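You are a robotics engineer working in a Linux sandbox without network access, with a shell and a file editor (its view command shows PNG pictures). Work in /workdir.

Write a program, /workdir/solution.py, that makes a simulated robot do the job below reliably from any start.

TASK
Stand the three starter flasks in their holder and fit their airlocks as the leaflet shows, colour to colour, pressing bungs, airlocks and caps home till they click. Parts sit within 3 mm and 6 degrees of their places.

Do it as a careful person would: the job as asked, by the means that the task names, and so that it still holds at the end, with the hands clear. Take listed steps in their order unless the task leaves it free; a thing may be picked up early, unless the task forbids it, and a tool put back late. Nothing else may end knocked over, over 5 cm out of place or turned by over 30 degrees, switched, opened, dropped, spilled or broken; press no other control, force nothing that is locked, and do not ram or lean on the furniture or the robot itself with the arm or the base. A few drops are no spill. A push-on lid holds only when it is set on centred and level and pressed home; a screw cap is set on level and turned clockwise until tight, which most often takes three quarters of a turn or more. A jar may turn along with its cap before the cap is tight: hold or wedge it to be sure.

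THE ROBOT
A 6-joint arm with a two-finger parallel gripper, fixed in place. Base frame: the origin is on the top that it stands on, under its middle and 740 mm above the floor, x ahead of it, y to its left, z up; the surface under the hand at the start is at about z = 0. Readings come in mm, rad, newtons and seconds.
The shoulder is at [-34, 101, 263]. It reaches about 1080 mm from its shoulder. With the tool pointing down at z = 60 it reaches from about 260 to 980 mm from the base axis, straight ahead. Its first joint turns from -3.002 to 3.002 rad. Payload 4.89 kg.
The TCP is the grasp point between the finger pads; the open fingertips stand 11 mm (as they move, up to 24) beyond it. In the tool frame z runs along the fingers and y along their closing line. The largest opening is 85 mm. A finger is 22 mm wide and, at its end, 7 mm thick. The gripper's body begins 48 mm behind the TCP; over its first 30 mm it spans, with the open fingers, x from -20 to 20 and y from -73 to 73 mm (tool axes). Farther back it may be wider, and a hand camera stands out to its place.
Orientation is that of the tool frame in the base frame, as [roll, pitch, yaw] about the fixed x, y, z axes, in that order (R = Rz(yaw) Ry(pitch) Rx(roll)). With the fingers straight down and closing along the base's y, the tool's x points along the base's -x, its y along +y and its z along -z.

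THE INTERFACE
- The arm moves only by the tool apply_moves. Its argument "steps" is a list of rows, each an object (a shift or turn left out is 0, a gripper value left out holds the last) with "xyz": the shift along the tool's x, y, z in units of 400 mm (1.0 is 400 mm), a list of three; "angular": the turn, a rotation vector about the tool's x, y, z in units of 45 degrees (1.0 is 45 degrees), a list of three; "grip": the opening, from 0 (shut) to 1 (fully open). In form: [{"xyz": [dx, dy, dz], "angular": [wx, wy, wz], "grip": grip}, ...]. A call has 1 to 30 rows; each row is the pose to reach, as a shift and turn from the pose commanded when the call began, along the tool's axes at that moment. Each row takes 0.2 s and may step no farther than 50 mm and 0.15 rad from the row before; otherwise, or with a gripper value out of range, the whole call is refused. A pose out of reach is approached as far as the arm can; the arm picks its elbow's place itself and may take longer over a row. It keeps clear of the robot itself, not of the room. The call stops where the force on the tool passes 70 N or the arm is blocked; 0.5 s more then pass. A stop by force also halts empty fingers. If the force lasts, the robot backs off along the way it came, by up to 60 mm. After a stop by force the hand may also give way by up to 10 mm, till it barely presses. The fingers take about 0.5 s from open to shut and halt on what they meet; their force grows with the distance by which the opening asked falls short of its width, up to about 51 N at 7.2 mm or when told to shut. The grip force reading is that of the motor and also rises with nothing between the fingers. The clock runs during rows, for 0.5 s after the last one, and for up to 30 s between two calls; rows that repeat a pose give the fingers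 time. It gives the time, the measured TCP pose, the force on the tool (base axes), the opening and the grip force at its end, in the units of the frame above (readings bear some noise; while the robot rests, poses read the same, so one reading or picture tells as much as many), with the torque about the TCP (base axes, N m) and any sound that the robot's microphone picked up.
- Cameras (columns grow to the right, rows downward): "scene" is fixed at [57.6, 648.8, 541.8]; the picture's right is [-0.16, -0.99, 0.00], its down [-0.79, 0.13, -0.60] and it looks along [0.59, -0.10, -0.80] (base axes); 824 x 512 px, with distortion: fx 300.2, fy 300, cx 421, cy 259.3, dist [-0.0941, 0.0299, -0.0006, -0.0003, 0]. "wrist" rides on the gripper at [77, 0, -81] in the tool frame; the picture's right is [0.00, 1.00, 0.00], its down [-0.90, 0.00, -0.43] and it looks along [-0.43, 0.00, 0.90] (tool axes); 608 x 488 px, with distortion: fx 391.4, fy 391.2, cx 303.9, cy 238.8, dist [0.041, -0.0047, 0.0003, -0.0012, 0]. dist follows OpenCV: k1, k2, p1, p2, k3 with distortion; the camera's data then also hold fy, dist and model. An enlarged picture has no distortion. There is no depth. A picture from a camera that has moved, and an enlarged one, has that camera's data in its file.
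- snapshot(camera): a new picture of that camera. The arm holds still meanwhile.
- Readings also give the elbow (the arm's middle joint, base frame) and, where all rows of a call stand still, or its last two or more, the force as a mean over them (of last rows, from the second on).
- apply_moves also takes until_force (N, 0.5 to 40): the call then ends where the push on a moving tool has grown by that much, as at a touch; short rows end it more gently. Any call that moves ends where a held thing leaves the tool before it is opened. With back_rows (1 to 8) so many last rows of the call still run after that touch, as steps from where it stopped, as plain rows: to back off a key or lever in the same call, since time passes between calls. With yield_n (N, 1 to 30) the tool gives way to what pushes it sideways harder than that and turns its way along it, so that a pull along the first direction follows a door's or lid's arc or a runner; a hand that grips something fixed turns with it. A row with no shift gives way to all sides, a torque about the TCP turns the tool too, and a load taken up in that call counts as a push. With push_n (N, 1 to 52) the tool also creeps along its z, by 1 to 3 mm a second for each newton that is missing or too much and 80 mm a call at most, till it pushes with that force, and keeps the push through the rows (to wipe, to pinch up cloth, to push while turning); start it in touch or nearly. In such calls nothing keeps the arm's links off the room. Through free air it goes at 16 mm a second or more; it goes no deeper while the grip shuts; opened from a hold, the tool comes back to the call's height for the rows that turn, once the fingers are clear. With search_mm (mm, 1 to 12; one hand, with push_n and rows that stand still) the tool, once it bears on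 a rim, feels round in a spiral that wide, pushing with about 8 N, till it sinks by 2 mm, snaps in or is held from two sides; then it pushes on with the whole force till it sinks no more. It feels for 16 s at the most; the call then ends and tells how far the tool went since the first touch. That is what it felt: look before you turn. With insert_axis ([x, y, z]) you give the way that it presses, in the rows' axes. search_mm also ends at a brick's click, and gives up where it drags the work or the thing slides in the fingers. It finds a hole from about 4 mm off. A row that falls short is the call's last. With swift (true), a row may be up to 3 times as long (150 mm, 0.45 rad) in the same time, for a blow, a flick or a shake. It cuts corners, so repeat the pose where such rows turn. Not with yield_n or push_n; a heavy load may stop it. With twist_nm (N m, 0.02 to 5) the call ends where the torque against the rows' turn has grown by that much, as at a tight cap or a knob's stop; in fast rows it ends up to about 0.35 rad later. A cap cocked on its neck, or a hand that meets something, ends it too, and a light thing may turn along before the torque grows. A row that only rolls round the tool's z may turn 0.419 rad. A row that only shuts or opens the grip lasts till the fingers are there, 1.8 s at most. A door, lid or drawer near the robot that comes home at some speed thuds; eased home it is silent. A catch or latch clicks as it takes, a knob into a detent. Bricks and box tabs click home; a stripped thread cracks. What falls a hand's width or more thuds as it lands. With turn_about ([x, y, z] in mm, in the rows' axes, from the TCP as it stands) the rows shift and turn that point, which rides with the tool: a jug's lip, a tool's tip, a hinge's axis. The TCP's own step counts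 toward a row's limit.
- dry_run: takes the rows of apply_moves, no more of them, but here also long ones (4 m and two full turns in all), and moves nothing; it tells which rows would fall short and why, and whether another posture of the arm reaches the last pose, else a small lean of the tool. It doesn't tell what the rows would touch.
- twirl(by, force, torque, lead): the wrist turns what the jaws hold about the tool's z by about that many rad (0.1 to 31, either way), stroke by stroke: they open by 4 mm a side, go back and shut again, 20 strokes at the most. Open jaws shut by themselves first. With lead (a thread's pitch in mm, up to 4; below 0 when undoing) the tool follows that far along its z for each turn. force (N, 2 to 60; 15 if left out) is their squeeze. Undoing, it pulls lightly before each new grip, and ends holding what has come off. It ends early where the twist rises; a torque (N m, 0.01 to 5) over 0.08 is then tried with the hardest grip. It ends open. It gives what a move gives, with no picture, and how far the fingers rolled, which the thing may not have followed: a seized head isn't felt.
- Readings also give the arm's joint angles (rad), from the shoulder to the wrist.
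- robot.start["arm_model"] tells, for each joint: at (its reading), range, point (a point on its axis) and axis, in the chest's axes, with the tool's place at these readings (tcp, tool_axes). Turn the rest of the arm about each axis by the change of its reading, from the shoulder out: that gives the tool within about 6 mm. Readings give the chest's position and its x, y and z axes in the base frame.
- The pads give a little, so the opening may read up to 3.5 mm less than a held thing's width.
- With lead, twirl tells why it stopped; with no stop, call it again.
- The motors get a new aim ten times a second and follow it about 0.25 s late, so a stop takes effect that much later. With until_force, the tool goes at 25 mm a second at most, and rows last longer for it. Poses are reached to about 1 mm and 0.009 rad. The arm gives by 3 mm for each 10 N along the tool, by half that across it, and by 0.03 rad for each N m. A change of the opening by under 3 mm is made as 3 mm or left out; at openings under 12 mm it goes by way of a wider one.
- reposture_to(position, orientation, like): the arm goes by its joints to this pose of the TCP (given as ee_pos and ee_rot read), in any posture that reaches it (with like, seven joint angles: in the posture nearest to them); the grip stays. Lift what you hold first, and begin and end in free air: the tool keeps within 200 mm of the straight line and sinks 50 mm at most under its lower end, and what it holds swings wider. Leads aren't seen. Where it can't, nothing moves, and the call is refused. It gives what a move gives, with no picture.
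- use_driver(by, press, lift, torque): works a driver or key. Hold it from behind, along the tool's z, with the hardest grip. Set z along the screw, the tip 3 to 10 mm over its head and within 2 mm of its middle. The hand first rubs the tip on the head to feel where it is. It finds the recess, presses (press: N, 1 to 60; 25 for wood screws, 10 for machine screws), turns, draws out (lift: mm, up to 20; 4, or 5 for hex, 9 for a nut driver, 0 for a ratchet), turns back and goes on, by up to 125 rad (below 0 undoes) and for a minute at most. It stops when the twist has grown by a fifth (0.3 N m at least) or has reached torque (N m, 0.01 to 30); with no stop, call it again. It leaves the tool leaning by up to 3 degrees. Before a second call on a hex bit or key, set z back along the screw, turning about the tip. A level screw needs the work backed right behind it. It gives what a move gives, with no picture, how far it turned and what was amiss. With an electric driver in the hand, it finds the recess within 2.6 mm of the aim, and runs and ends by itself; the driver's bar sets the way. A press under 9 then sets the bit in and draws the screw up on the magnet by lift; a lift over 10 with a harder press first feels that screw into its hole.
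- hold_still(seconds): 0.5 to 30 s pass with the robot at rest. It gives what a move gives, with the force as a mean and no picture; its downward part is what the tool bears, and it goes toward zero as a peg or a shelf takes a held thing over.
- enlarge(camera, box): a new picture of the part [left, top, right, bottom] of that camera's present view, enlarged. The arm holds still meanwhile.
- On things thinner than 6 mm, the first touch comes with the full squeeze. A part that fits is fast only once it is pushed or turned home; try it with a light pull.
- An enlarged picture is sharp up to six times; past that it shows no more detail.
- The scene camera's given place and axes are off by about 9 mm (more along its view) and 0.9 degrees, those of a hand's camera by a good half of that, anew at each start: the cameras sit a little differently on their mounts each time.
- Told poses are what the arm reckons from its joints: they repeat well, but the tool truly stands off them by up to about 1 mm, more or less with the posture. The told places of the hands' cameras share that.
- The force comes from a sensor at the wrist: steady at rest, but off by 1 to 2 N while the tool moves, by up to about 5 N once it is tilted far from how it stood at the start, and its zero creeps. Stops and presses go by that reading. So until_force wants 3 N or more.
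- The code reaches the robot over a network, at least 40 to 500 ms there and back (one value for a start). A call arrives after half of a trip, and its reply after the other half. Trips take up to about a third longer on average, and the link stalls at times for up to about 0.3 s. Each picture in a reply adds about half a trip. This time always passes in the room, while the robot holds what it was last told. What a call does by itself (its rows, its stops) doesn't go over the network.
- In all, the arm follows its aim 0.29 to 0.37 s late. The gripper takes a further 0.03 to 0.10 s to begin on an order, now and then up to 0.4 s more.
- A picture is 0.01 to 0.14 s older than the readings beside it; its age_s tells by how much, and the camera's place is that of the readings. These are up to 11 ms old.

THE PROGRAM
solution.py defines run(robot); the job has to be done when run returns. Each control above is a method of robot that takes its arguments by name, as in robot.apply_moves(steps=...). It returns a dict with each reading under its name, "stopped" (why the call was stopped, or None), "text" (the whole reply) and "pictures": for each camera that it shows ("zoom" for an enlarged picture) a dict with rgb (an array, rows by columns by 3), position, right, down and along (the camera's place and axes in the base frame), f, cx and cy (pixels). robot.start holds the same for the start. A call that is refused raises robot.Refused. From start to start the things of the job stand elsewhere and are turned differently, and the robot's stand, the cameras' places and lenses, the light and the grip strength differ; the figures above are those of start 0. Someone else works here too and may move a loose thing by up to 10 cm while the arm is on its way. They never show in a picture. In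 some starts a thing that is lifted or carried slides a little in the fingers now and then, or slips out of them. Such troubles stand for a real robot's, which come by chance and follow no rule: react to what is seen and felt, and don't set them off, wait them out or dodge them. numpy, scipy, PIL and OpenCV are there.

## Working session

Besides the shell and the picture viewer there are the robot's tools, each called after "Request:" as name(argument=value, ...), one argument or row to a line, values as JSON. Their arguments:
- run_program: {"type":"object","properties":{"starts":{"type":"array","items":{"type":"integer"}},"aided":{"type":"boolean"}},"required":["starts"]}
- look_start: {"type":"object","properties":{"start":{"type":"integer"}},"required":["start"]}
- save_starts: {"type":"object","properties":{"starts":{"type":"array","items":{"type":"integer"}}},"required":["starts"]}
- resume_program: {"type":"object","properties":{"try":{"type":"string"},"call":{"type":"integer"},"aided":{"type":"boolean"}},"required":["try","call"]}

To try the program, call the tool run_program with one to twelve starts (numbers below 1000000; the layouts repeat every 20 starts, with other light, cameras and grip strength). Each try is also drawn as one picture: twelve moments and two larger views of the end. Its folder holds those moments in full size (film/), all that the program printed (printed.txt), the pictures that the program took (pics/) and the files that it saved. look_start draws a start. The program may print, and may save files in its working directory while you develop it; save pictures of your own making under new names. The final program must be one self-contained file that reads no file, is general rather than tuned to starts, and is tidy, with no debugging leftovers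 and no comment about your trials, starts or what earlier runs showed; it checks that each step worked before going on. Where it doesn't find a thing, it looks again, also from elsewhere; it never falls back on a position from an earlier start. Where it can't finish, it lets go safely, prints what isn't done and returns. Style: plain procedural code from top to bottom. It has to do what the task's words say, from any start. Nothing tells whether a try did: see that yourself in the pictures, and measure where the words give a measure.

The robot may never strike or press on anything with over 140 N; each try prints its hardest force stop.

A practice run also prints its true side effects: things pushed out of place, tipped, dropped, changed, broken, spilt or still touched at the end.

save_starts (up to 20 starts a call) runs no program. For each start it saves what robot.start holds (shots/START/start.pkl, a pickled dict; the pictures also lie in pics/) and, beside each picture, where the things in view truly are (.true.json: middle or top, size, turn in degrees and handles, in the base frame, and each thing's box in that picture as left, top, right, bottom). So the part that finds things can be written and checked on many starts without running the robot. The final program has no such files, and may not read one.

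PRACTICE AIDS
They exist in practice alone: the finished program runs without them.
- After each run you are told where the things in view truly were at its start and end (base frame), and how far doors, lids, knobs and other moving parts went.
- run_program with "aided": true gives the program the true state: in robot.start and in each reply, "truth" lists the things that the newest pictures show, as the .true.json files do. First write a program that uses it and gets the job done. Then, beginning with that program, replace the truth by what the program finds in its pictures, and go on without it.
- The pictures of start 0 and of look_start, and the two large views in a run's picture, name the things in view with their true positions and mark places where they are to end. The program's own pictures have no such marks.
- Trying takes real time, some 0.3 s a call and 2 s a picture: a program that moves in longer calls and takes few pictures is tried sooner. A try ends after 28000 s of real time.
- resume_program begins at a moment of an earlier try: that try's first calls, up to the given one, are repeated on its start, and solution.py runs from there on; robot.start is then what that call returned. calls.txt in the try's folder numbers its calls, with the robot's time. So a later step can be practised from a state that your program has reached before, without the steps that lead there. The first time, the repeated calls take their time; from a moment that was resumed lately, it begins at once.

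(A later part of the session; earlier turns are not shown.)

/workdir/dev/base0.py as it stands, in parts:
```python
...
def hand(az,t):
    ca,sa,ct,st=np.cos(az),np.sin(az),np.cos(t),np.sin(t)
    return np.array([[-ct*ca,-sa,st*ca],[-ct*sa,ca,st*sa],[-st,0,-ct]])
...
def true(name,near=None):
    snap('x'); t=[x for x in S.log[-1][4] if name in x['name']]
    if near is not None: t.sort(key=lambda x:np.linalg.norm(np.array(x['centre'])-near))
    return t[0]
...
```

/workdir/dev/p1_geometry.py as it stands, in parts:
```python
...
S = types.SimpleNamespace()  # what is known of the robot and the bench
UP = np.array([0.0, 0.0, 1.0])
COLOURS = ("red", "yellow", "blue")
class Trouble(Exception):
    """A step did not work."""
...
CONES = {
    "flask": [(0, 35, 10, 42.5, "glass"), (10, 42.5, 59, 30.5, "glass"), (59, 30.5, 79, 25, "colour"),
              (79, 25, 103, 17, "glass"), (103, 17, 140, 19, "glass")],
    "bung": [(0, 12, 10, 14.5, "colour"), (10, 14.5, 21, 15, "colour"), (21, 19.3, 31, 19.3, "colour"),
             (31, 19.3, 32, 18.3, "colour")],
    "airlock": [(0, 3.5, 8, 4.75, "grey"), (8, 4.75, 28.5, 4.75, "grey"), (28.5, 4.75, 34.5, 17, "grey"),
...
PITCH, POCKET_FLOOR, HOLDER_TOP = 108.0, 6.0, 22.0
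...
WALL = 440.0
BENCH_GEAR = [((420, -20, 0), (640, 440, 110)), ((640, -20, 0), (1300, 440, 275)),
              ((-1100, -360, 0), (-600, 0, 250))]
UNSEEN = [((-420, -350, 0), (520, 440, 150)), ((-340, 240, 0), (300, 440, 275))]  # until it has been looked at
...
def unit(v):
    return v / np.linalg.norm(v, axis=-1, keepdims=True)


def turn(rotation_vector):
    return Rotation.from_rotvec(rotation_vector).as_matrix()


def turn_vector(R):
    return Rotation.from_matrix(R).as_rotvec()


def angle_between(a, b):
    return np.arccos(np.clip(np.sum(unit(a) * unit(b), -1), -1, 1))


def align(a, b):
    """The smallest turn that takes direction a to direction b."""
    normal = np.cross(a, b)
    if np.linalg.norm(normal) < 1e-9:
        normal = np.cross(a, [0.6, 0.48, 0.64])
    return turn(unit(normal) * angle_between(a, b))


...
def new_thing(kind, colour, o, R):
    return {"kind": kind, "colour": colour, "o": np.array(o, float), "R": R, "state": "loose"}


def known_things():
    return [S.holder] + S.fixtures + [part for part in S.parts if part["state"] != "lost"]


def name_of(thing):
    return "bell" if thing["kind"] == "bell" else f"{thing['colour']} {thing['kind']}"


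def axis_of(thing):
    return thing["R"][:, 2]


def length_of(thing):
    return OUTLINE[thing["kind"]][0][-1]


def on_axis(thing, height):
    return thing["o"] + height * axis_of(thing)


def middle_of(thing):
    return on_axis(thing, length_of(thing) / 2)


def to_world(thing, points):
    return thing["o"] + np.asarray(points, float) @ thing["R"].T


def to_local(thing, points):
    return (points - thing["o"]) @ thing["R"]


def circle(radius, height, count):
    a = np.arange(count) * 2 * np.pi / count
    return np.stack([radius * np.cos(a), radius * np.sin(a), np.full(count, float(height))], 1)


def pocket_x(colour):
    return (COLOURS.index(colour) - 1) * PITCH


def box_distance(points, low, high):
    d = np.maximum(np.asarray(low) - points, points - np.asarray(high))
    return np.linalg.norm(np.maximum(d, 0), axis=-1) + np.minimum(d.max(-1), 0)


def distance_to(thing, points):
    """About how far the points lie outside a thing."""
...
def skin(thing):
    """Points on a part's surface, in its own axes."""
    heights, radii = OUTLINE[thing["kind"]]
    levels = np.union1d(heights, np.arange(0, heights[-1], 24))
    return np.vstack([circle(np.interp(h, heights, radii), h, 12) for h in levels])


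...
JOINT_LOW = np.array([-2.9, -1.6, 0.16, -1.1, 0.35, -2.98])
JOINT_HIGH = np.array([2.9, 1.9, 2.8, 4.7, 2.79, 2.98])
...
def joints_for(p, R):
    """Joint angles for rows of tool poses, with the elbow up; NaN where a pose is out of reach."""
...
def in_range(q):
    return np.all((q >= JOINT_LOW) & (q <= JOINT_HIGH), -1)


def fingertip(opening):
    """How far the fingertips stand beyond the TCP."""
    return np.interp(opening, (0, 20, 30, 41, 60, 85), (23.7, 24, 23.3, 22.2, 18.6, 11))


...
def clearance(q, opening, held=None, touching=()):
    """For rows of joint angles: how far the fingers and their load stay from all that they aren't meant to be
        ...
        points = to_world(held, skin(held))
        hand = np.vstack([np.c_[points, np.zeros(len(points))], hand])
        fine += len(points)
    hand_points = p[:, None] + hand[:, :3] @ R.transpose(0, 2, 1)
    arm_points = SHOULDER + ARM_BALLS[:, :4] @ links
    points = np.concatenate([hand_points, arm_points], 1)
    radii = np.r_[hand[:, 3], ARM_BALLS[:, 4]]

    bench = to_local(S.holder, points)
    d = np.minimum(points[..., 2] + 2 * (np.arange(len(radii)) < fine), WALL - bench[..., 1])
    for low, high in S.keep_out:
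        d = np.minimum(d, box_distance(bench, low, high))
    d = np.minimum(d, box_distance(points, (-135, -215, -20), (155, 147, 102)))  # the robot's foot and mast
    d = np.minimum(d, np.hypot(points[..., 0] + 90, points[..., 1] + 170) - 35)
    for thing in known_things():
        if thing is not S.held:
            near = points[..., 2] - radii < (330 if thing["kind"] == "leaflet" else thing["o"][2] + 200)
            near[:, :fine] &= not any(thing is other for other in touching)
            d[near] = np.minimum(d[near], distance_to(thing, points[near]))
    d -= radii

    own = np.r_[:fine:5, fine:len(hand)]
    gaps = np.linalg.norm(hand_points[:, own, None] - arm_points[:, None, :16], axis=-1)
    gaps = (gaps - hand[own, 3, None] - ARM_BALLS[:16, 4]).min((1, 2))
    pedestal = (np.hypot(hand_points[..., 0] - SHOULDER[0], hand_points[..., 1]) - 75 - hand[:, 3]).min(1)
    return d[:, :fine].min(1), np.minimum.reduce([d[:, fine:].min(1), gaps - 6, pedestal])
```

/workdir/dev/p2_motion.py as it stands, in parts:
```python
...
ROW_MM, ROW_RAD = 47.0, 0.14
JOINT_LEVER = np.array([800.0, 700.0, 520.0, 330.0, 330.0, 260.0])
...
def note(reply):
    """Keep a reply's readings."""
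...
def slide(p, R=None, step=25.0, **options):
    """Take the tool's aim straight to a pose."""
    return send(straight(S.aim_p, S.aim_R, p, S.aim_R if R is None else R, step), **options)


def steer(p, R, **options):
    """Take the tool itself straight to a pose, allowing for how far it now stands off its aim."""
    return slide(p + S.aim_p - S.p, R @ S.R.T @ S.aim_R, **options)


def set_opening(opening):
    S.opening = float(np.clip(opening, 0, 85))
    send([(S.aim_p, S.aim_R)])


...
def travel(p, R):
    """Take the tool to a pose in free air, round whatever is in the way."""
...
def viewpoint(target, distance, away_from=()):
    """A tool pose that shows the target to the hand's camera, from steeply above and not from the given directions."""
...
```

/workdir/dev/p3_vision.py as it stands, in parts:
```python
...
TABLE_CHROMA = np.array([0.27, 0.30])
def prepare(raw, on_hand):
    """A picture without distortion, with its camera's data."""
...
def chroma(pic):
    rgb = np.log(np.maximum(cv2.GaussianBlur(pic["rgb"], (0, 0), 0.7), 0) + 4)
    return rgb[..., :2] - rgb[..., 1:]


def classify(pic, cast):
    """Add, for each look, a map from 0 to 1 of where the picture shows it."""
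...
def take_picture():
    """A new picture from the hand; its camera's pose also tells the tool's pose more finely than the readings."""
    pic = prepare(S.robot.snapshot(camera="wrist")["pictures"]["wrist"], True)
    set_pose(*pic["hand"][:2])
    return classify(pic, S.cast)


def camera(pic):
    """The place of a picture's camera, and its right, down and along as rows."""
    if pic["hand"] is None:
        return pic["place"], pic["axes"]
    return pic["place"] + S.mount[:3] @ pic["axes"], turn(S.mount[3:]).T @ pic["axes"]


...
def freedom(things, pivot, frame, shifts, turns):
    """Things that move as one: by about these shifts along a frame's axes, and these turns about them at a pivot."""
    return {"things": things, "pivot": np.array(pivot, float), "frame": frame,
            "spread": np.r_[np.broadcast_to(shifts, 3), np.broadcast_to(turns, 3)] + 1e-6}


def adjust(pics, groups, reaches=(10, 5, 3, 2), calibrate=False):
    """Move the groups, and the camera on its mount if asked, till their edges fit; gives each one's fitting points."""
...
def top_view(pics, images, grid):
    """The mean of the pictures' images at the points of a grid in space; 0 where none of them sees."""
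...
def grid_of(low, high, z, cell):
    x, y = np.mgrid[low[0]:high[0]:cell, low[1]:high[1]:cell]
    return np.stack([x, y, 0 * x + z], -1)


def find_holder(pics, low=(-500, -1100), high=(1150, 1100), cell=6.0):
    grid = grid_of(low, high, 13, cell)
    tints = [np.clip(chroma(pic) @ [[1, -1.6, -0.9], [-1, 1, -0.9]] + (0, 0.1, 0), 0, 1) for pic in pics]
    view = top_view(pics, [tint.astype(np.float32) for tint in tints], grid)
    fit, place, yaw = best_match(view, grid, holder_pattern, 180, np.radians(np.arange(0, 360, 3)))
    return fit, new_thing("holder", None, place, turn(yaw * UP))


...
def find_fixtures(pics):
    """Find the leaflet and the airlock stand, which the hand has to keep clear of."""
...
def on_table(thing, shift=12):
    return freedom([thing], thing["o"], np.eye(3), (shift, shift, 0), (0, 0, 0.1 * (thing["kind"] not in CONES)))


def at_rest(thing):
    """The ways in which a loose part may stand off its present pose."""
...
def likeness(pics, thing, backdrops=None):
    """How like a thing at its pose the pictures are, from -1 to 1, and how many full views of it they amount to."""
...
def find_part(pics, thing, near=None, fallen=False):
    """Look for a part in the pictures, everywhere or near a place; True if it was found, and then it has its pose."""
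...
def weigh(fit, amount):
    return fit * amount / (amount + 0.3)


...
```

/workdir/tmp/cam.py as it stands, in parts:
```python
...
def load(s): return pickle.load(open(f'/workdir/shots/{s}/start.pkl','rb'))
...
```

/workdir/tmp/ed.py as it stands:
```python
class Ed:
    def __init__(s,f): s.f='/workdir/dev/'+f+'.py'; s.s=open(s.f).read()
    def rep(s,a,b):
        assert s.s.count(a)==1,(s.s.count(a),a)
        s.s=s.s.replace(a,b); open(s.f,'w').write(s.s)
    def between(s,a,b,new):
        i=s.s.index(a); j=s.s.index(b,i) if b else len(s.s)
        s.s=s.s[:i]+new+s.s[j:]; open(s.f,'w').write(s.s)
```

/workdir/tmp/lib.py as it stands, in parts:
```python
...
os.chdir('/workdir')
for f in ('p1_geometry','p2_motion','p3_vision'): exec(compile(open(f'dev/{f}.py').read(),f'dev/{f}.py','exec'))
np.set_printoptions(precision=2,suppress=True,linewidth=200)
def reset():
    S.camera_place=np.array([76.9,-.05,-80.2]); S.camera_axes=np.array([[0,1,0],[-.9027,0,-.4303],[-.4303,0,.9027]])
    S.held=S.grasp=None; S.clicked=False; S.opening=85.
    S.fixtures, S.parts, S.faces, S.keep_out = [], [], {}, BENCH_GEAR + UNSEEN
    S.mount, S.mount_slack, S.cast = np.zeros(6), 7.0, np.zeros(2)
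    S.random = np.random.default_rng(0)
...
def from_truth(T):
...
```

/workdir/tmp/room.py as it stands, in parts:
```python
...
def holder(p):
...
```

```bash
cd /workdir && cat > dev/p4_plan.py <<'EOF'


# ---------------------------------------------------------------- planning

STEPS = ("flask", "bung", "airlock", "bell", "cap")
WIDTHS = {"flask": 35.0, "bung": 38.0, "airlock": 33.5, "bell": 21.5, "cap": 41.0}
SEATS = {"flask": 0.0, "bung": 120.0, "airlock": 125.0, "bell": 165.0, "cap": 210.0}  # over the flask's bottom
# Ways to hold a part: (the lowest height that the fingertips reach, how far they reach past its axis,
# the hand's leans from that axis in degrees, a drawback).
HOLDS = {
    "flask": [(113, 14, (0, 15, 30, 45), 0), (113, 7, (45, 53, 60), 10)],
    "bung": [(22, 0, (0, 12, 24, 36), 0), (22, 5, (50, 65, 80), 20)],
    "airlock": [(52, 9, (45, 60, 75, 90), 0), (66, 9, (45, 60, 75, 90), 8), (38, 9, (60, 75, 90), 8),
                (76, 0, (0, 20), 0), (44, 9, (105, 120, 135), 20), (58, 4, (60, 75, 90, 105, 120), 25)],
    "bell": [(33, 0, (0, 12, 24, 36), 0), (33, 5, (50, 65), 20)],
    "cap": [(1.5, 0, (0, 12, 24, 36), 0), (1.5, 5, (50, 65), 20)],
}
# The flasks are a tight fit. In the middle pocket one comes to rest leaning: (shift, turn) in the holder's axes.
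POCKET_FIT = {"red": ((-0.4, -0.3, 0), (0, 0, 0)), "yellow": ((-1.5, -1.4, 2.8), (-0.057, 0.061, 0)),
              "blue": ((0, 0, 0), (0, 0, 0))}
STAND_OFF, HOVER = 70.0, 46.0


def part_named(kind, colour):
    return next(part for part in S.parts if (part["kind"], part["colour"]) == (kind, colour))


def column(colour):
    return [part for part in S.parts if part["colour"] == colour and part["state"] == "fitted"]


def seat_of(part):
    """The part as it is to end: in or on its flask once that stands, and else where that flask is to stand."""
    base = part_named("flask", part["colour"])
    if base["state"] != "fitted":
        shift, twist = POCKET_FIT[part["colour"]]
        base = {"o": to_world(S.holder, np.add(shift, (pocket_x(part["colour"]), 0, POCKET_FLOOR))),
                "R": S.holder["R"] @ turn(twist)}
    return dict(part, o=on_axis(base, SEATS[part["kind"]]), R=base["R"], state="fitted")


def release_pose(grasp, goal):
    """Where a part is let go. The fingers don't fit into an airlock, so a bell sinks the rest of its way alone."""
    if goal["kind"] == "bell" and goal["state"] == "fitted":
        rim = SEATS["airlock"] + CONES["airlock"][-1][2] - SEATS["bell"]
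        return dict(goal, o=on_axis(goal, rim + 2 - grasp["lowest"]))
    return goal


def grasps_for(part):
    """The part's pose in the tool's axes, for each way to hold it."""
    kind = part["kind"]
    grasps = []
    for lowest, past, leans, drawback in HOLDS[kind]:
        for lean in np.radians(np.union1d(leans, np.negative(leans))):
            R = turn([0, np.pi + lean, 0])
            x = 6 * np.sign(lean) * (past < 7)
            height = lowest + past * abs(np.cos(lean)) + (11 - abs(x)) * abs(np.sin(lean))
            grip = np.array([x, 0, fingertip(WIDTHS[kind]) - past])
            cost = drawback + (0 if kind == "airlock" else 15 * abs(lean))
            grasps.append(dict(part, o=grip - height * R[:, 2], R=R, lowest=lowest, height=height, cost=cost))
    return sorted(grasps, key=lambda grasp: grasp["cost"])


def hand_pose(pose, grasp, spins=0.0):
    """The tool's pose that brings a grasped part to a pose, turned about its own axis by each of the spins."""
    R = pose["R"] @ turn(np.multiply.outer(spins, UP)) @ grasp["R"].T
    return pose["o"] - R @ grasp["o"], R


def crowding(p, R, opening, held, touching, least):
    """For rows of tool poses: a cost that grows near things and near the joints' limits; infinite if too near."""
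    q = joints_for(p, R)
    cost, valid = np.full(len(q), np.inf), in_range(q)
    if valid.any():
        q = q[valid]
        fingers, rest = clearance(q, opening, held, touching)
        cramp = np.maximum(0.25 - np.minimum(q - JOINT_LOW, JOINT_HIGH - q), 0).sum(1)
        cost[valid] = np.where((fingers < least) | (rest < 7), np.inf,
                               3 * np.maximum(least + 6 - fingers, 0) + np.maximum(28 - rest, 0) + 60 * cramp)
    return cost


def plan_reach(part, pose, grasp):
    """The best way for the hand to be at a part's pose: free to come or go empty, and free to go or come loaded."""
    fitted = pose["state"] == "fitted"
    touching = [part] + (column(part["colour"]) if fitted else [])
    supports = touching + [S.holder] + [thing for thing in S.fixtures if thing["kind"] == "stand"]
    out = axis_of(pose) if fitted or abs(axis_of(pose)[2]) > 0.95 > 0 < axis_of(pose)[2] else UP
    width, spins = WIDTHS[part["kind"]], np.arange(48) * np.pi / 24
    p, R = hand_pose(pose, grasp, spins)
    cost = 8 * angle_between(R[..., 2], -UP) + crowding(p, R, width, None, touching, 2)
    for height in (HOVER, HOVER / 2, 8):
        live = np.isfinite(cost)
        if not live.any():
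            return None
        cost[live] += crowding(p[live] + height * out, R[live], width, grasp, supports, -2) / 3
    live = np.isfinite(cost)
    p, R, spins, cost = p[live], R[live], spins[live], cost[live]
    best = None
    for spare, rise, drawback in ((18, 0, 0), (18, 1, 4), (9, 0, 14), (9, 1, 18)):
        if len(p) and (best is None or best["cost"] > cost.min() + drawback):
            away = STAND_OFF * unit(rise * UP - R[..., 2])
            total = cost + drawback + np.max([crowding(p + share * away, R, width + spare, None, touching, 2)
                                              for share in (0, 0.15, 0.35, 0.6, 1)], 0)
            detours = np.linalg.norm((joints_for(p, R) - joints_for(S.aim_p, S.aim_R)) * JOINT_LEVER, axis=1)
            i = np.argmin(total + detours / 250)
            if total[i] < (np.inf if best is None else best["cost"]):
                best = {"cost": total[i], "spin": spins[i], "away": away[i], "out": out, "opening": width + spare}
    return best


def plan_move(part, goals):
    """The best (grasp, way to pick the part up, goal) for taking it to one of the goals, or None."""
    best, least = None, np.inf
    for grasp in grasps_for(part):
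        pick = plan_reach(part, part, grasp) if grasp["cost"] < least else None
        for goal in goals:
            if pick is not None and grasp["cost"] + pick["cost"] < least:
                place = plan_reach(part, release_pose(grasp, goal), grasp)
                if place is not None and grasp["cost"] + pick["cost"] + place["cost"] < least:
                    best, least = (grasp, pick, goal), grasp["cost"] + pick["cost"] + place["cost"]
    return best


def free_spots(part):
    """Poses on the bare table at which a part is easy to take and out of the way."""
    grid = to_world(S.holder, grid_of((-420, -290), (400, 300), 0, 20.0)).reshape(-1, 3)
    others = [thing for thing in known_things() if thing is not part] + [seat_of(f) for f in S.parts if f["kind"] == "flask"]
    room = np.min([distance_to(thing, grid + z * UP) for thing in others for z in (10, 100)], 0)
    reach = np.linalg.norm(grid[:, :2], axis=1)
    cost = (4 * np.maximum(110 - room, 0) + 2 * np.maximum(abs(reach - 560) - 120, 0)
            + 0.1 * np.linalg.norm(grid - part["o"], axis=1))
    spots = []
    for _ in range(3):
        place = grid[cost.argmin()]
        cost[np.linalg.norm(grid - place, axis=1) < 90] = np.inf
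        if part["kind"] == "airlock":
            axis = -unit(place)
            spots.append(dict(part, o=place + 17 * UP - 52 * axis, R=align(UP, axis), state="loose", flat=True))
        else:
            spots.append(dict(part, o=place, R=np.eye(3), state="loose"))
    return spots


def is_in_the_way(part):
    """Whether a loose part lies where a flask is to stand, or could not be taken once the flasks stand there."""
    if distance_to(S.holder, to_world(part, skin(part))).min() > 45:
        return False
    flasks = [seat_of(flask) for flask in S.parts if flask["kind"] == "flask" and flask["state"] != "fitted"]
    if any(distance_to(flask, to_world(part, skin(part))).min() < 8 for flask in flasks):
        return True
    if part["kind"] == "flask" or not flasks:
        return False
    S.fixtures += flasks
    plan = plan_move(part, [seat_of(part)])
    del S.fixtures[-len(flasks):]
    return plan is None or plan[0]["cost"] + plan[1]["cost"] > 60
EOF
cat > dev/p5_job.py <<'EOF'


# ---------------------------------------------------------------- looking about

# Places on the bench, in the holder's axes, whose views together cover it.
BENCH_VIEWS = ((-240, -130), (30, -140), (300, -130), (300, 210), (30, 130), (-240, 210))
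SEEN = 0.3  # the least likeness of a part that is where it is thought to be


def view(target, distance, earlier=()):
    """A list with a picture of a place, taken from another side than the earlier ones; empty if there is no way."""
    try:
        travel(*viewpoint(target, distance, [unit(camera(pic)[0] - target) for pic in earlier]))
    except Trouble:
        return []
    return [take_picture()]


def view_bench(earlier=()):
    places = [to_world(S.holder, (x, y, 0)) for x, y in BENCH_VIEWS]
    pics = []
    while places:
        nearest = int(np.argmin([np.linalg.norm(place - S.p) for place in places]))
        pics += view(places.pop(nearest), 480, earlier)
    return pics


def locate_holder():
    """Find the holder in the fixed camera's picture, or else by turning the hand, and then from close by."""
    fit, S.holder = find_holder([prepare(S.robot.start["pictures"]["scene"], False)])
    slide(np.r_[S.p[:2], max(S.p[2], 360)], step=ROW_MM)
    pics = []
    for attempt in range(4):
        if fit > 0.1:
            pics += view(S.holder["o"], 480, pics)
        else:
            slide(S.aim_p, turn((1.4, -2.8, -1.4, 2.8)[attempt] * UP) @ S.aim_R)
            pics.append(take_picture())
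        fit, S.holder = find_holder(pics or [take_picture()], cell=5.0)
        if fit > 0.25:
            adjust(pics, [on_table(S.holder, 20)], (14, 8, 4))
            return pics
        fit = 0
    raise Trouble("the holder was not found")


def survey():
    """Find the holder, the parts and the fixtures, and how the camera sits on the hand."""
    close = locate_holder()
    S.keep_out = BENCH_GEAR + UNSEEN
    wide = view_bench()
    for _ in range(2):
        close += view(S.holder["o"], 340, close)
    pics = wide + close
    table = top_view(pics, [chroma(pic) for pic in pics], to_world(S.holder, grid_of((-380, -300), (400, 180), 0, 10.0)))
    S.cast = np.median(table.reshape(-1, 2), 0) - TABLE_CHROMA
    for pic in pics:
        classify(pic, S.cast)
    adjust(pics, [on_table(S.holder)], (14, 10, 6, 3, 2), calibrate=True)
    S.mount_slack = 2.0
    find_fixtures(pics)
    S.parts = [dict(new_thing(kind, colour, S.holder["o"], np.eye(3)), state="lost")
               for kind in ("flask", "bung", "cap", "airlock", "bell") for colour in COLOURS]
    found = [part for part in S.parts if find_part(pics, part)]
    adjust(pics, [on_table(S.holder)] + [at_rest(part) for part in found], (4, 3, 2), calibrate=True)
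    if len(found) < len(S.parts):
        pics += view_bench(wide)
        for part in S.parts:
            if part["state"] == "lost":
                find_part(pics, part)
    S.keep_out = BENCH_GEAR


def search(part, fallen):
    """Look for a part round the place where it was, and then all over the bench."""
    last, part["state"] = middle_of(part) * (1, 1, 0), "lost"
    pics = []
    for distance in (400, 340, 440):
        pics += view(last, distance, pics)
        if len(pics) > 1 and find_part(pics, part, last, fallen):
            return
    if not find_part(view_bench(pics) + pics, part, None, True):
        raise Trouble("it was not found")


def look_again(part):
    """Measure a loose part in a new picture; gives how far it was from where it was thought to be."""
    pics, before = [take_picture()], dict(part)
    adjust(pics, [at_rest(part)], (12, 6, 3, 2))
    if weigh(*likeness(pics, part)) < SEEN:
        part.update(before)
        if not find_part(pics, part, middle_of(part)):
            search(part, False)
            return np.inf
    return max(np.linalg.norm(on_axis(part, h) - on_axis(before, h)) for h in (0, length_of(part)))


def column_freedom(colour):
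    parts = column(colour)
    return freedom(parts, parts[0]["o"], np.eye(3), (1.2, 1.2, 1.2), (0.03, 0.03, 0))


def look_at_load(part, goal):
    """Measure in one picture how the held part sits in the fingers and where the things stand that it goes into."""
    pics = [take_picture()]
    groups = [freedom([part], on_axis(part, S.grasp["height"]), S.R, (3, 0.5, 3), (0.02, 0.12, 0.02))]
    if goal["state"] == "fitted" and part["kind"] != "flask":
        groups.append(column_freedom(part["colour"]))
    adjust(pics, groups, (16, 8, 4, 2))
    S.grasp.update(o=(part["o"] - S.p) @ S.R, R=S.R.T @ part["R"])


# ---------------------------------------------------------------- handling

GIVE = np.array([0.32, 0.32, 0.45])  # mm for each N, along the tool's axes
ENTRY = {"flask": 16.0, "bung": 20.0, "airlock": 27.0, "cap": 9.0}  # how far a part goes into or over its seat
PRESS = {"flask": 20.0, "bung": 62.0, "airlock": 62.0, "cap": 62.0}


def is_holding():
    return -9 < S.width - WIDTHS[S.held["kind"]] < 5


def pick_up(part, goals):
    """Take a part in a grasp that suits one of the goals; gives that goal."""
    for _ in range(6):
        plan = plan_move(part, goals)
        if plan is None:
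            raise Trouble("there is no room to take it")
        grasp, pick, goal = plan
        p, R = hand_pose(part, grasp, pick["spin"])
        S.opening = pick["opening"]
        travel(p + pick["away"], R)
        if look_again(part) < 5:
            break
    else:
        raise Trouble("it is not where it was seen")
    p, R = hand_pose(part, grasp, pick["spin"])
    steer(p + 0.7 * pick["away"], R)
    S.retreat = S.aim_p
    if not steer(p, R, until_force=8):
        raise Trouble("the fingers met something")
    set_opening(0)
    S.held, S.grasp, part["state"] = part, grasp, "held"
    S.retreat = S.aim_p + HOVER * pick["out"]
    if not (is_holding() and slide(S.retreat, step=16) and is_holding()):
        raise Trouble("the fingers did not take it")
    return goal


def bring(pose, height, **options):
    """Take the held part straight to a height over a pose, with the least turn of the hand."""
    R = align(axis_of(S.held), axis_of(pose)) @ S.R
    out = axis_of(pose) if pose["state"] == "fitted" else UP
    return steer(pose["o"] + height * out - R @ S.grasp["o"], R, **options)


def carry(part, goal):
    """Bring the held part over its goal, true to it by sight; gives the pose at which to let go, and the way off."""
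    for attempt in range(4):
        pose = release_pose(S.grasp, seat_of(part) if goal["state"] == "fitted" else goal)
        place = plan_reach(part, pose, S.grasp)
        if place is None:
            raise Trouble("there is no room to put it down")
        p, R = hand_pose(pose, S.grasp, place["spin"])
        travel(p + HOVER * place["out"], R)
        if not is_holding():
            raise Trouble("it slipped from the fingers")
        before = part["o"]
        look_at_load(part, goal)
        if np.linalg.norm(part["o"] - before) < 5:
            break
    return release_pose(S.grasp, seat_of(part) if goal["state"] == "fitted" else goal), place


def height_over(pose):
    return (S.held["o"] - pose["o"]) @ axis_of(pose)


def push_with(force, axis, rest):
    """Shift the aim so that the tool bears this force along an axis, and none across it."""
    return slide(S.aim_p + S.R @ (GIVE * ((S.force - rest - force * axis) @ S.R)))


def press_home(part, seat):
    """Feel the held part into its seat and press it home."""
    kind, axis = part["kind"], axis_of(seat)
    bring(seat, ENTRY[kind] + 6)
    rest, S.clicked = S.force, False
    for shift in np.vstack([np.zeros(3), circle(1.8, 0, 6), circle(3.4, 0, 9)]):
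        aside = dict(seat, o=to_world(seat, shift))
        if shift.any():
            bring(aside, height_over(seat) + 2.5)
        bring(aside, -6, until_force=5)
        if not is_holding():
            raise Trouble("it slipped from the fingers")
        if S.clicked or height_over(seat) < ENTRY[kind] - 3:
            break
    else:
        raise Trouble("it did not go in")
    for force in np.linspace(0, PRESS[kind], int(PRESS[kind] / 7) + 1)[1:]:
        if S.clicked or not push_with(force, axis, rest):
            break
    push_with(1, axis, rest)


def let_go(place):
    """Open the fingers and draw back."""
    part = S.held
    S.held = S.grasp = None
    set_opening(place["opening"])
    S.retreat = S.aim_p + place["away"]
    slide(S.retreat, step=18)
    return part


def fit(part):
    """Take a part to its seat, press it home and check it."""
    seat, place = carry(part, pick_up(part, [seat_of(part)]))
    if part["kind"] == "bell":
        bring(seat, 34)
        if not bring(seat, 0, until_force=4) and height_over(seat) > 4:
            raise Trouble("it did not go in")
    else:
        press_home(part, seat)
    let_go(place)
    part.update(seat_of(part))
    adjust([take_picture()], [column_freedom(part["colour"])], (10, 5, 3, 2))


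def move_aside(part):
    """Put a part down on a free spot of the table."""
    spot, place = carry(part, pick_up(part, free_spots(part)))
    bring(spot, 12)
    bring(spot, -6, until_force=4)
    let_go(place)
    part.update(spot)
    look_again(part)


# ---------------------------------------------------------------- the job

def begin(robot):
    S.robot, S.held, S.grasp, S.clicked, S.opening = robot, None, None, False, 85.0
    S.fixtures, S.parts, S.faces = [], [], {}
    S.keep_out = BENCH_GEAR + UNSEEN + [((-2000, WALL - 60, 0), (2000, WALL, 2000))]
    S.mount, S.mount_slack, S.cast = np.zeros(6), 7.0, np.zeros(2)
    S.random = np.random.default_rng(0)
    note(robot.start)
    S.aim_p, S.aim_R = S.p, S.R
    wrist = robot.start["pictures"]["wrist"]
    S.camera_place = (np.array(wrist["position"]) - S.p) @ S.R
    S.camera_axes = turn(turn_vector(np.array([wrist["right"], wrist["down"], wrist["along"]]) @ S.R))


def next_part():
    """The part to fit next: of the first step that isn't done, the one whose seat is farthest off."""
    for kind in STEPS:
        waiting = [part for part in S.parts if part["kind"] == kind and part["state"] != "fitted"]
        if waiting:
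            return max(waiting, key=lambda part: np.linalg.norm(seat_of(part)["o"][:2]))
    return None


def work():
    while (part := next_part()) is not None:
        blocking = [other for other in S.parts if other["state"] == "loose" and is_in_the_way(other)]
        if blocking:
            move_aside(blocking[0])
        else:
            fit(part)


def run(robot):
    begin(robot)
    survey()
    work()
EOF
cat > dev/dev.py <<'EOF'


# ================================================================ development hooks (not part of the final program)
import pickle, time, os, copy
np.set_printoptions(precision=1, suppress=True, linewidth=200)
D = types.SimpleNamespace(calls=0, truth=[], n=0, verbose=VERBOSE)
NAMES = {'flask': 'taped flask', 'bung': 'bung', 'airlock': 'banded airlock', 'bell': 'white airlock bell', 'cap': 'dust cap'}

class Proxy:
    def __init__(self, robot): self.r = robot; self.start = robot.start; self.Refused = robot.Refused
    def __getattr__(self, name):
        def call(**kw):
            D.calls += 1
            reply = getattr(self.r, name)(**kw)
            if reply.get('truth') and name == 'snapshot': D.truth = reply['truth']
            if name == 'snapshot': D.raw = reply['pictures']['wrist']
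            return reply
        return call

def state():
    return copy.deepcopy({k: v for k, v in vars(S).items() if k not in ('robot', 'reply', 'faces')})

def true_of(part):
    c = [t for t in D.truth if NAMES[part['kind']] in t['name'] and (part['kind'] == 'bell' or part['colour'] in t['name'])]
    return min(c, key=lambda t: np.linalg.norm(t['centre'] - middle_of(part))) if c else None

def err(part):
    t = true_of(part)
    a = axis_of(part)
    return f"[{name_of(part)} est {middle_of(part)} tilt {np.degrees(np.arccos(min(1, a[2]))):.1f}" + (f" err {middle_of(part) - t['centre']} true tilt {t['tilt']} z {t['foot_top_z']}]" if t else "]")

def wrap(name, before=None, after=None):
    old = globals()[name]
    def new(*a, **k):
        if before: before(*a, **k)
        out = old(*a, **k)
        if after: after(out, *a, **k)
        return out
    globals()[name] = new

def say(level, *a):
    text = ' '.join(str(x) for x in a)
    if level <= D.verbose: print(text)
    with open('full.txt', 'a') as f: f.write(text + '\n')

def on_picture(pic):
    D.n += 1
    os.makedirs('log', exist_ok=True)
    pickle.dump((D.raw, state(), D.truth), open(f'log/p{D.calls:04d}.pkl', 'wb'))

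def checkpoint(tag):
    def f(part, *a):
        os.makedirs('log', exist_ok=True)
        pickle.dump(state(), open(f'log/c{D.calls:04d}.pkl', 'wb'))
        say(1, f"== {tag} {name_of(part)} {part['colour']} call {D.calls} t {S.reply['time']} cpu {time.process_time():.0f}")
    return f

def on_send(ok, poses, **k):
    extra = f" h {S.held['o']}" if S.held is not None else ''
    say(3, f"    {D.calls} t{S.reply['time']} n{len(poses)} {k or ''} p {S.p} off {S.p - S.aim_p} F {S.force} T {np.array(S.reply['torque']).round(2).tolist()} w {S.width}{extra} {S.reply.get('heard') or ''} {(S.reply['stopped'] or '')[:60]}")

def on_plan(plan, part, goals):
    if plan is None: say(2, '  plan: none for', name_of(part)); return
    g, pick, goal = plan
    say(2, f"  plan {name_of(part)}: lean {np.degrees(np.arctan2(-g['R'][0, 2], -g['R'][2, 2])):.0f} lowest {g['lowest']} cost {g['cost']:.0f}+{pick['cost']:.0f} open {pick['opening']} away {pick['away']}")

wrap('take_picture', after=on_picture)
wrap('fit', before=checkpoint('fit'), after=lambda out, part: say(1, '  done', 'clicked' if S.clicked else 'NO CLICK', err(part)))
wrap('move_aside', before=checkpoint('aside'), after=lambda out, part: say(1, '  done', err(part)))
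wrap('send', after=on_send)
wrap('plan_move', after=on_plan)
wrap('look_again', after=lambda out, part: say(2, f'  look {D.calls}: moved {out:.1f}', err(part)))
wrap('look_at_load', before=lambda part, goal: setattr(D, 'g', dict(S.grasp)),
     after=lambda out, part, goal: say(2, f'  load {D.calls}: shift', on_axis(S.grasp, S.grasp['height']) - on_axis(D.g, D.g['height']), 'turn', np.degrees(turn_vector(S.grasp['R'] @ D.g['R'].T)), err(part), *[err(c) for c in column(part['colour'])[-1:]]))
wrap('survey', after=lambda out: say(1, 'survey', S.holder['o'], S.mount[:3], np.degrees(S.mount[3:]), [f['kind'] for f in S.fixtures], 'lost', [name_of(p) for p in S.parts if p['state'] == 'lost']))
wrap('search', before=lambda part, *a: say(1, '  SEARCH', name_of(part), D.calls))

_run = run
def run(robot):
    robot = Proxy(robot)
    if RESUME:
        D.calls = int(RESUME[-8:-4])
        S.robot, S.faces = robot, {}
        vars(S).update(pickle.load(open(RESUME, 'rb')))
        p, R = S.p, S.R
        S.reply = dict(robot.start)
        (experiment if 'experiment' in globals() else work)()
    else:
        _run(robot)
EOF
cat > build.sh <<'EOF'
#!/bin/bash
# build.sh            -> final program
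# build.sh V [RESUME] [EXTRA] -> with development hooks
cd /workdir
cat dev/p1_geometry.py dev/p2_motion.py dev/p3_vision.py dev/p4_plan.py dev/p5_job.py > solution.py
if [ -n "$1" ]; then
  echo -e "\nVERBOSE = $1\nRESUME = '$2'" >> solution.py
  cat dev/dev.py >> solution.py
  if [ -n "$3" ]; then cat $3 >> solution.py; fi
fi
python -c "import ast;ast.parse(open('solution.py').read())"
EOF
chmod +x build.sh; sed -i "s/'p3_vision')/'p3_vision','p4_plan','p5_job')/" tmp/lib.py
cat > tmp/t7.py <<'EOF'
exec(open('/workdir/tmp/lib.py').read())
for s in map(int,sys.argv[1:]):
    reset(); st=pickle.load(open(f'shots/{s}/start.pkl','rb'))
    note(st); S.aim_p,S.aim_R=S.p,S.R
    fit_,S.holder=find_holder([prepare(st['pictures']['scene'],False)])
    import json,glob
    T=sum([json.load(open(f))['things'] for f in glob.glob(f'shots/{s}/pics/*.true.json')],[])
    S.parts=from_truth(T); S.keep_out=BENCH_GEAR
    for c in COLOURS:
        if not any(p['kind']=='flask' and p['colour']==c for p in S.parts): S.parts.append(dict(new_thing('flask',c,(0,0,0),np.eye(3)),state='lost'))
    print('start',s,S.holder['o'])
    for p in S.parts:
        if p['state']=='lost': continue
        t=time.time(); plan=plan_move(p,[seat_of(p)])
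        if plan is None: print('  ',name_of(p),p['o'],'NONE',time.time()-t); continue
        g,pick,goal=plan; place=plan_reach(p,release_pose(g,goal),g)
        print('  ',name_of(p),p['o'],'lean %.0f low %s cost %.0f %.0f %.0f'%(np.degrees(np.arctan2(-g['R'][0,2],-g['R'][2,2])),g['lowest'],g['cost'],pick['cost'],place['cost']),pick['opening'],'%.2fs'%(time.time()-t))
EOF
python tmp/t7.py 0 4
```

```text
start 0 [184. 478.   0.]
   red flask [358. 443.   0.] lean -0 low 113 cost 0 38 0 53.0 0.94s
   bell [355. 734.   0.] lean -0 low 33 cost 0 4 0 39.5 0.16s
   yellow flask [ 48. 235.   0.] lean 30 low 113 cost 8 40 4 53.0 0.52s
   bell [190. 725.   0.] lean -0 low 33 cost 0 4 0 39.5 0.16s
   blue flask [355. 239.   0.] lean -0 low 113 cost 0 38 0 53.0 0.82s
   bell [253. 834.   0.] lean -0 low 33 cost 0 4 0 39.5 0.17s
   red bung [307. 884.   0.] lean 12 low 22 cost 3 6 2 56.0 0.36s
   red airlock [ 48.12 542.06  17.  ] lean -90 low 52 cost 0 27 13 51.5 1.01s
   red cap [117. 711.   0.] lean -0 low 1.5 cost 0 23 0 59.0 0.36s
   yellow bung [126. 875.   0.] lean 36 low 22 cost 9 14 4 56.0 0.37s
   yellow airlock [ 75.35 387.58  17.  ] lean -90 low 52 cost 0 20 12 51.5 0.96s
   yellow cap [182. 780.   0.] lean -0 low 1.5 cost 0 23 1 59.0 0.26s
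   blue bung [ 91. 615.   0.] lean -0 low 22 cost 0 5 0 56.0 0.20s
   blue cap [193. 852.   0.] lean 24 low 1.5 cost 6 53 3 59.0 0.31s
start 4 [ 766. -272.    0.]
   red flask [1006. -309.    0.] lean -30 low 113 cost 8 40 4 53.0 0.38s
   bell [ 372. -313.    0.] lean -36 low 33 cost 9 10 5 39.5 0.24s
   yellow flask [ 838. -378.    0.] lean -0 low 113 cost 0 38 1 53.0 0.69s
   bell [ 405. -500.    0.] lean 12 low 33 cost 3 5 2 39.5 0.27s
   blue flask [1009. -155.    0.] lean 15 low 113 cost 4 38 2 53.0 0.52s
   bell [ 573. -280.    0.] lean -0 low 33 cost 0 4 5 39.5 0.31s
   red bung [526. -82.   0.] lean -0 low 22 cost 0 5 0 56.0 0.19s
   red airlock [ 424.18 -210.1    17.  ] lean 90 low 52 cost 0 20 16 51.5 0.91s
   red cap [ 479. -286.    0.] lean -0 low 1.5 cost 0 23 1 59.0 0.36s
   yellow bung [ 733. -380.    0.] lean -0 low 22 cost 0 5 1 56.0 0.18s
   yellow cap [635. -88.   0.] lean -0 low 1.5 cost 0 23 1 59.0 0.32s
   blue bung [724. -70.   0.] lean -0 low 22 cost 0 5 0 56.0 0.20s
   blue airlock [ 492.95 -380.74   17.  ] lean 75 low 38 cost 8 35 10 51.5 0.72s
   blue cap [ 391. -573.    0.] lean -36 low 1.5 cost 9 28 5 59.0 0.33s
```

```bash
cd /workdir && cat > /tmp/e.py <<'EOF'
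exec(open('/workdir/tmp/ed.py').read())
e=Ed('p1_geometry')
e.between('''    bench = to_local(S.holder, points)
    d = np.minimum(points''','''    own = np.r_[:fine:5''','''    # Gaps count several times over where the hand has to come close: to the table, and to what it handles.
    bench = to_local(S.holder, points)
    d = points[..., 2] - radii
    d[:, :fine] = 4 * d[:, :fine] + 2
    d = np.minimum(d, WALL - bench[..., 1] - radii)
    for low, high in S.keep_out:
        d = np.minimum(d, box_distance(bench, low, high) - radii)
    d = np.minimum(d, box_distance(points, (-135, -215, -20), (155, 147, 102)) - radii)  # the robot's foot
    d = np.minimum(d, np.hypot(points[..., 0] + 90, points[..., 1] + 170) - 35 - radii)  # and its mast
    for thing in known_things():
        if thing is not S.held:
            handled = any(thing is other for other in touching)
            near = points[..., 2] - radii < (330 if thing["kind"] == "leaflet" else thing["o"][2] + 200)
            near[:, :fine] &= not handled
            gaps = distance_to(thing, points[near]) - radii[np.nonzero(near)[1]]
            d[near] = np.minimum(d[near], gaps * (3 if handled and thing["kind"] in CONES else 1))

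''')
e=Ed('p4_plan')
e.rep('''    out = axis_of(pose) if fitted or abs(axis_of(pose)[2]) > 0.95 > 0 < axis_of(pose)[2] else UP
''','''    out = axis_of(pose) if fitted or axis_of(pose)[2] > 0.95 else UP
''')
EOF
python /tmp/e.py; python tmp/t7.py 0 4; ./build.sh 2
```

```text
start 0 [184. 478.   0.]
   red flask [358. 443.   0.] lean -0 low 113 cost 0 6 0 53.0 0.29s
   bell [355. 734.   0.] lean -0 low 33 cost 0 0 0 39.5 0.10s
   yellow flask [ 48. 235.   0.] lean 30 low 113 cost 8 7 4 53.0 0.30s
   bell [190. 725.   0.] lean -0 low 33 cost 0 0 0 39.5 0.10s
   blue flask [355. 239.   0.] lean -0 low 113 cost 0 6 0 53.0 0.28s
   bell [253. 834.   0.] lean -0 low 33 cost 0 0 0 39.5 0.10s
   red bung [307. 884.   0.] lean -12 low 22 cost 3 2 2 56.0 0.34s
   red airlock [ 48.12 542.06  17.  ] lean -90 low 52 cost 0 2 13 51.5 0.66s
   red cap [117. 711.   0.] lean -0 low 1.5 cost 0 2 0 59.0 0.10s
   yellow bung [126. 875.   0.] lean 36 low 22 cost 9 10 4 56.0 0.39s
   yellow airlock [ 75.35 387.58  17.  ] lean 60 low 52 cost 0 4 8 51.5 0.86s
   yellow cap [182. 780.   0.] lean -0 low 1.5 cost 0 2 1 59.0 0.09s
   blue bung [ 91. 615.   0.] lean -0 low 22 cost 0 0 0 56.0 0.13s
   blue cap [193. 852.   0.] lean 24 low 1.5 cost 6 40 3 59.0 0.40s
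start 4 [ 766. -272.    0.]
   red flask [1006. -309.    0.] lean -30 low 113 cost 8 7 4 53.0 0.20s
   bell [ 372. -313.    0.] lean -36 low 33 cost 9 6 5 39.5 0.28s
   yellow flask [ 838. -378.    0.] lean -0 low 113 cost 0 6 1 53.0 0.25s
   bell [ 405. -500.    0.] lean 12 low 33 cost 3 2 2 39.5 0.25s
   blue flask [1009. -155.    0.] lean 15 low 113 cost 4 5 2 53.0 0.25s
   bell [ 573. -280.    0.] lean -0 low 33 cost 0 0 5 39.5 0.23s
   red bung [526. -82.   0.] lean -0 low 22 cost 0 0 0 56.0 0.13s
   red airlock [ 424.18 -210.1    17.  ] lean 60 low 52 cost 0 4 8 51.5 0.69s
   red cap [ 479. -286.    0.] lean -0 low 1.5 cost 0 2 1 59.0 0.18s
   yellow bung [ 733. -380.    0.] lean -0 low 22 cost 0 0 1 56.0 0.12s
   yellow cap [635. -88.   0.] lean -0 low 1.5 cost 0 2 1 59.0 0.10s
   blue bung [724. -70.   0.] lean -0 low 22 cost 0 0 0 56.0 0.13s
   blue airlock [ 492.95 -380.74   17.  ] lean 75 low 38 cost 8 21 10 51.5 0.82s
   blue cap [ 391. -573.    0.] lean -36 low 1.5 cost 9 13 5 59.0 0.34s
```

Request:
run_program(
  starts=[0],
  aided=true,
)

```text
start 0: the program crashed; ended at 148 s after 88 calls; force stops 0; side effects: none; picture: runs/031_start0/film.png
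truly, at the start (base frame, mm): red taped flask middle [358.0, 443.0, 70.0], turned -66.0 degrees; white airlock bell middle [355.0, 734.0, 21.0], turned -94.0 degrees; yellow taped flask middle [48.0, 235.0, 70.0], turned -85.0 degrees; white airlock bell middle [190.0, 725.0, 21.0], turned 113.0 degrees; blue taped flask middle [355.0, 239.0, 70.0], turned -109.0 degrees; white airlock bell middle [253.0, 834.0, 21.0], turned 175.0 degrees; red bung middle [307.0, 884.0, 16.0], turned -151.0 degrees; red banded airlock middle [29.0, 585.0, 17.0], turned -156.0 degrees; red dust cap middle [117.0, 711.0, 6.0], turned 88.0 degrees; yellow bung middle [126.0, 875.0, 16.0], turned -176.0 degrees; yellow banded airlock middle [68.0, 434.0, 17.0], turned -171.0 degrees; yellow dust cap middle [182.0, 780.0, 6.0], turned -75.0 degrees; blue bung middle [91.0, 615.0, 16.0], turned -131.0 degrees; blue banded airlock middle [197.0, 612.0, 25.0], turned -57.0 degrees; blue dust cap middle [193.0, 852.0, 6.0], turned 75.0 degrees
truly, at the end (base frame, mm): red taped flask middle [359.0, 444.0, 70.0], turned -67.0 degrees; white airlock bell middle [355.0, 734.0, 21.0], turned -94.0 degrees; yellow taped flask middle [191.0, 494.0, 80.0], turned -43.0 degrees; white airlock bell middle [190.0, 725.0, 21.0], turned 113.0 degrees; blue taped flask middle [193.0, 598.0, 76.0], turned -64.0 degrees; white airlock bell middle [253.0, 834.0, 21.0], turned 175.0 degrees; red bung middle [307.0, 884.0, 16.0], turned -151.0 degrees; red banded airlock middle [29.0, 585.0, 17.0], turned -156.0 degrees; red dust cap middle [117.0, 711.0, 6.0], turned 88.0 degrees; yellow bung middle [126.0, 875.0, 16.0], turned -176.0 degrees; yellow banded airlock middle [68.0, 434.0, 17.0],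 turned -171.0 degrees; yellow dust cap middle [182.0, 780.0, 6.0], turned -75.0 degrees; blue bung middle [484.0, 351.0, 16.0], turned 177.0 degrees; blue banded airlock middle [386.0, 593.0, 17.0], turned -33.0 degrees; blue dust cap middle [193.0, 852.0, 6.0], turned 75.0 degrees
sk est [357.6 238.2  70. ] tilt 0.0 err [ 2.6 -0.8 -0. ] true tilt 0 z [0.0, 140.0]]
  load 54: shift [-6.4  0.1  5. ] turn [0.  6.  0.1] [blue flask est [193.2 598.1 117.5] tilt 6.4 err [ 1.2  2.1 -4.5] true tilt 0 z [51.0, 192.0]]
  load 56: shift [-2.7  0.1  4.4] turn [0.1 1.7 0.1] [blue flask est [194.1 598.7 119. ] tilt 2.3 err [ 2.1  3.7 -8. ] true tilt 5 z [52.0, 202.0]]
  done NO CLICK [blue flask est [194.2 599.6  75.5] tilt 3.4 err [ 1.2  1.6 -0.5] true tilt 0 z [6.0, 146.0]]
  plan red cap: lean -0 lowest 1.5 cost 0+2 open 59.0 away [ 0. -0. 70.]
  plan bell: lean -0 lowest 33 cost 0+0 open 39.5 away [-0. -0. 70.]
== fit yellow flask yellow call 64 t 114.3 cpu 30
  plan yellow flask: lean 30 lowest 113 cost 8+7 open 53.0 away [-17.5  30.3  60.6]
  look 66: moved 1.6 [yellow flask est [ 48.6 233.3  70. ] tilt 0.0 err [ 0.6 -1.7 -0. ] true tilt 0 z [0.0, 140.0]]
  load 72: shift [-7.  -0.   8.7] turn [ 0.4  8.2 -0.2] [yellow flask est [188.3 494.8 120.6] tilt 5.0 err [ 2.3 -1.2 -2.4] true tilt 5 z [49.0, 197.0]]
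  load 74: shift [-0.6 -0.   1.4] turn [-0.   1.1  0. ] [yellow flask est [187.1 495.1 123.3] tilt 4.0 err [ 3.1 -1.9 -2.7] true tilt 13 z [46.0, 206.0]]
  done NO CLICK [yellow flask est [194.6 492.2  77.9] tilt 2.5 err [ 3.6 -1.8 -2.1] true tilt 8 z [5.0, 155.0]]
  plan red cap: lean -0 lowest 1.5 cost 0+2 open 59.0 away [ 0. -0. 70.]
  plan bell: lean -0 lowest 33 cost 0+0 open 39.5 away [-0. -0. 70.]
== fit red flask red call 82 t 138.9 cpu 31
  plan red flask: lean -0 lowest 113 cost 0+6 open 53.0 away [ 0. -0. 70.]
  look 84: moved 1.0 [red flask est [359.5 440.6  70. ] tilt 0.0 err [ 1.5 -2.4  0. ] true tilt 0 z [0.0, 140.0]]
Traceback (most recent call last):
  File "solution.py", line 1468, in run
    _run(robot)
    ~~~~^^^^^^^
  File "solution.py", line 1376, in run
    work()
    ~~~~^^
  File "solution.py", line 1370, in work
    fit(part)
    ~~~^^^^^^
  File "solution.py", line 1415, in new
    out = old(*a, **k)
  File "solution.py", line 1318, in fit
    seat, place = carry(part, pick_up(part, [seat_of(part)]))
                              ~~~~~~~^^^^^^^^^^^^^^^^^^^^^^^
  File "solution.py", line 1246, in pick_up
    raise Trouble("the fingers did not take it")
<run_path>.Trouble: the fingers did not take it
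```

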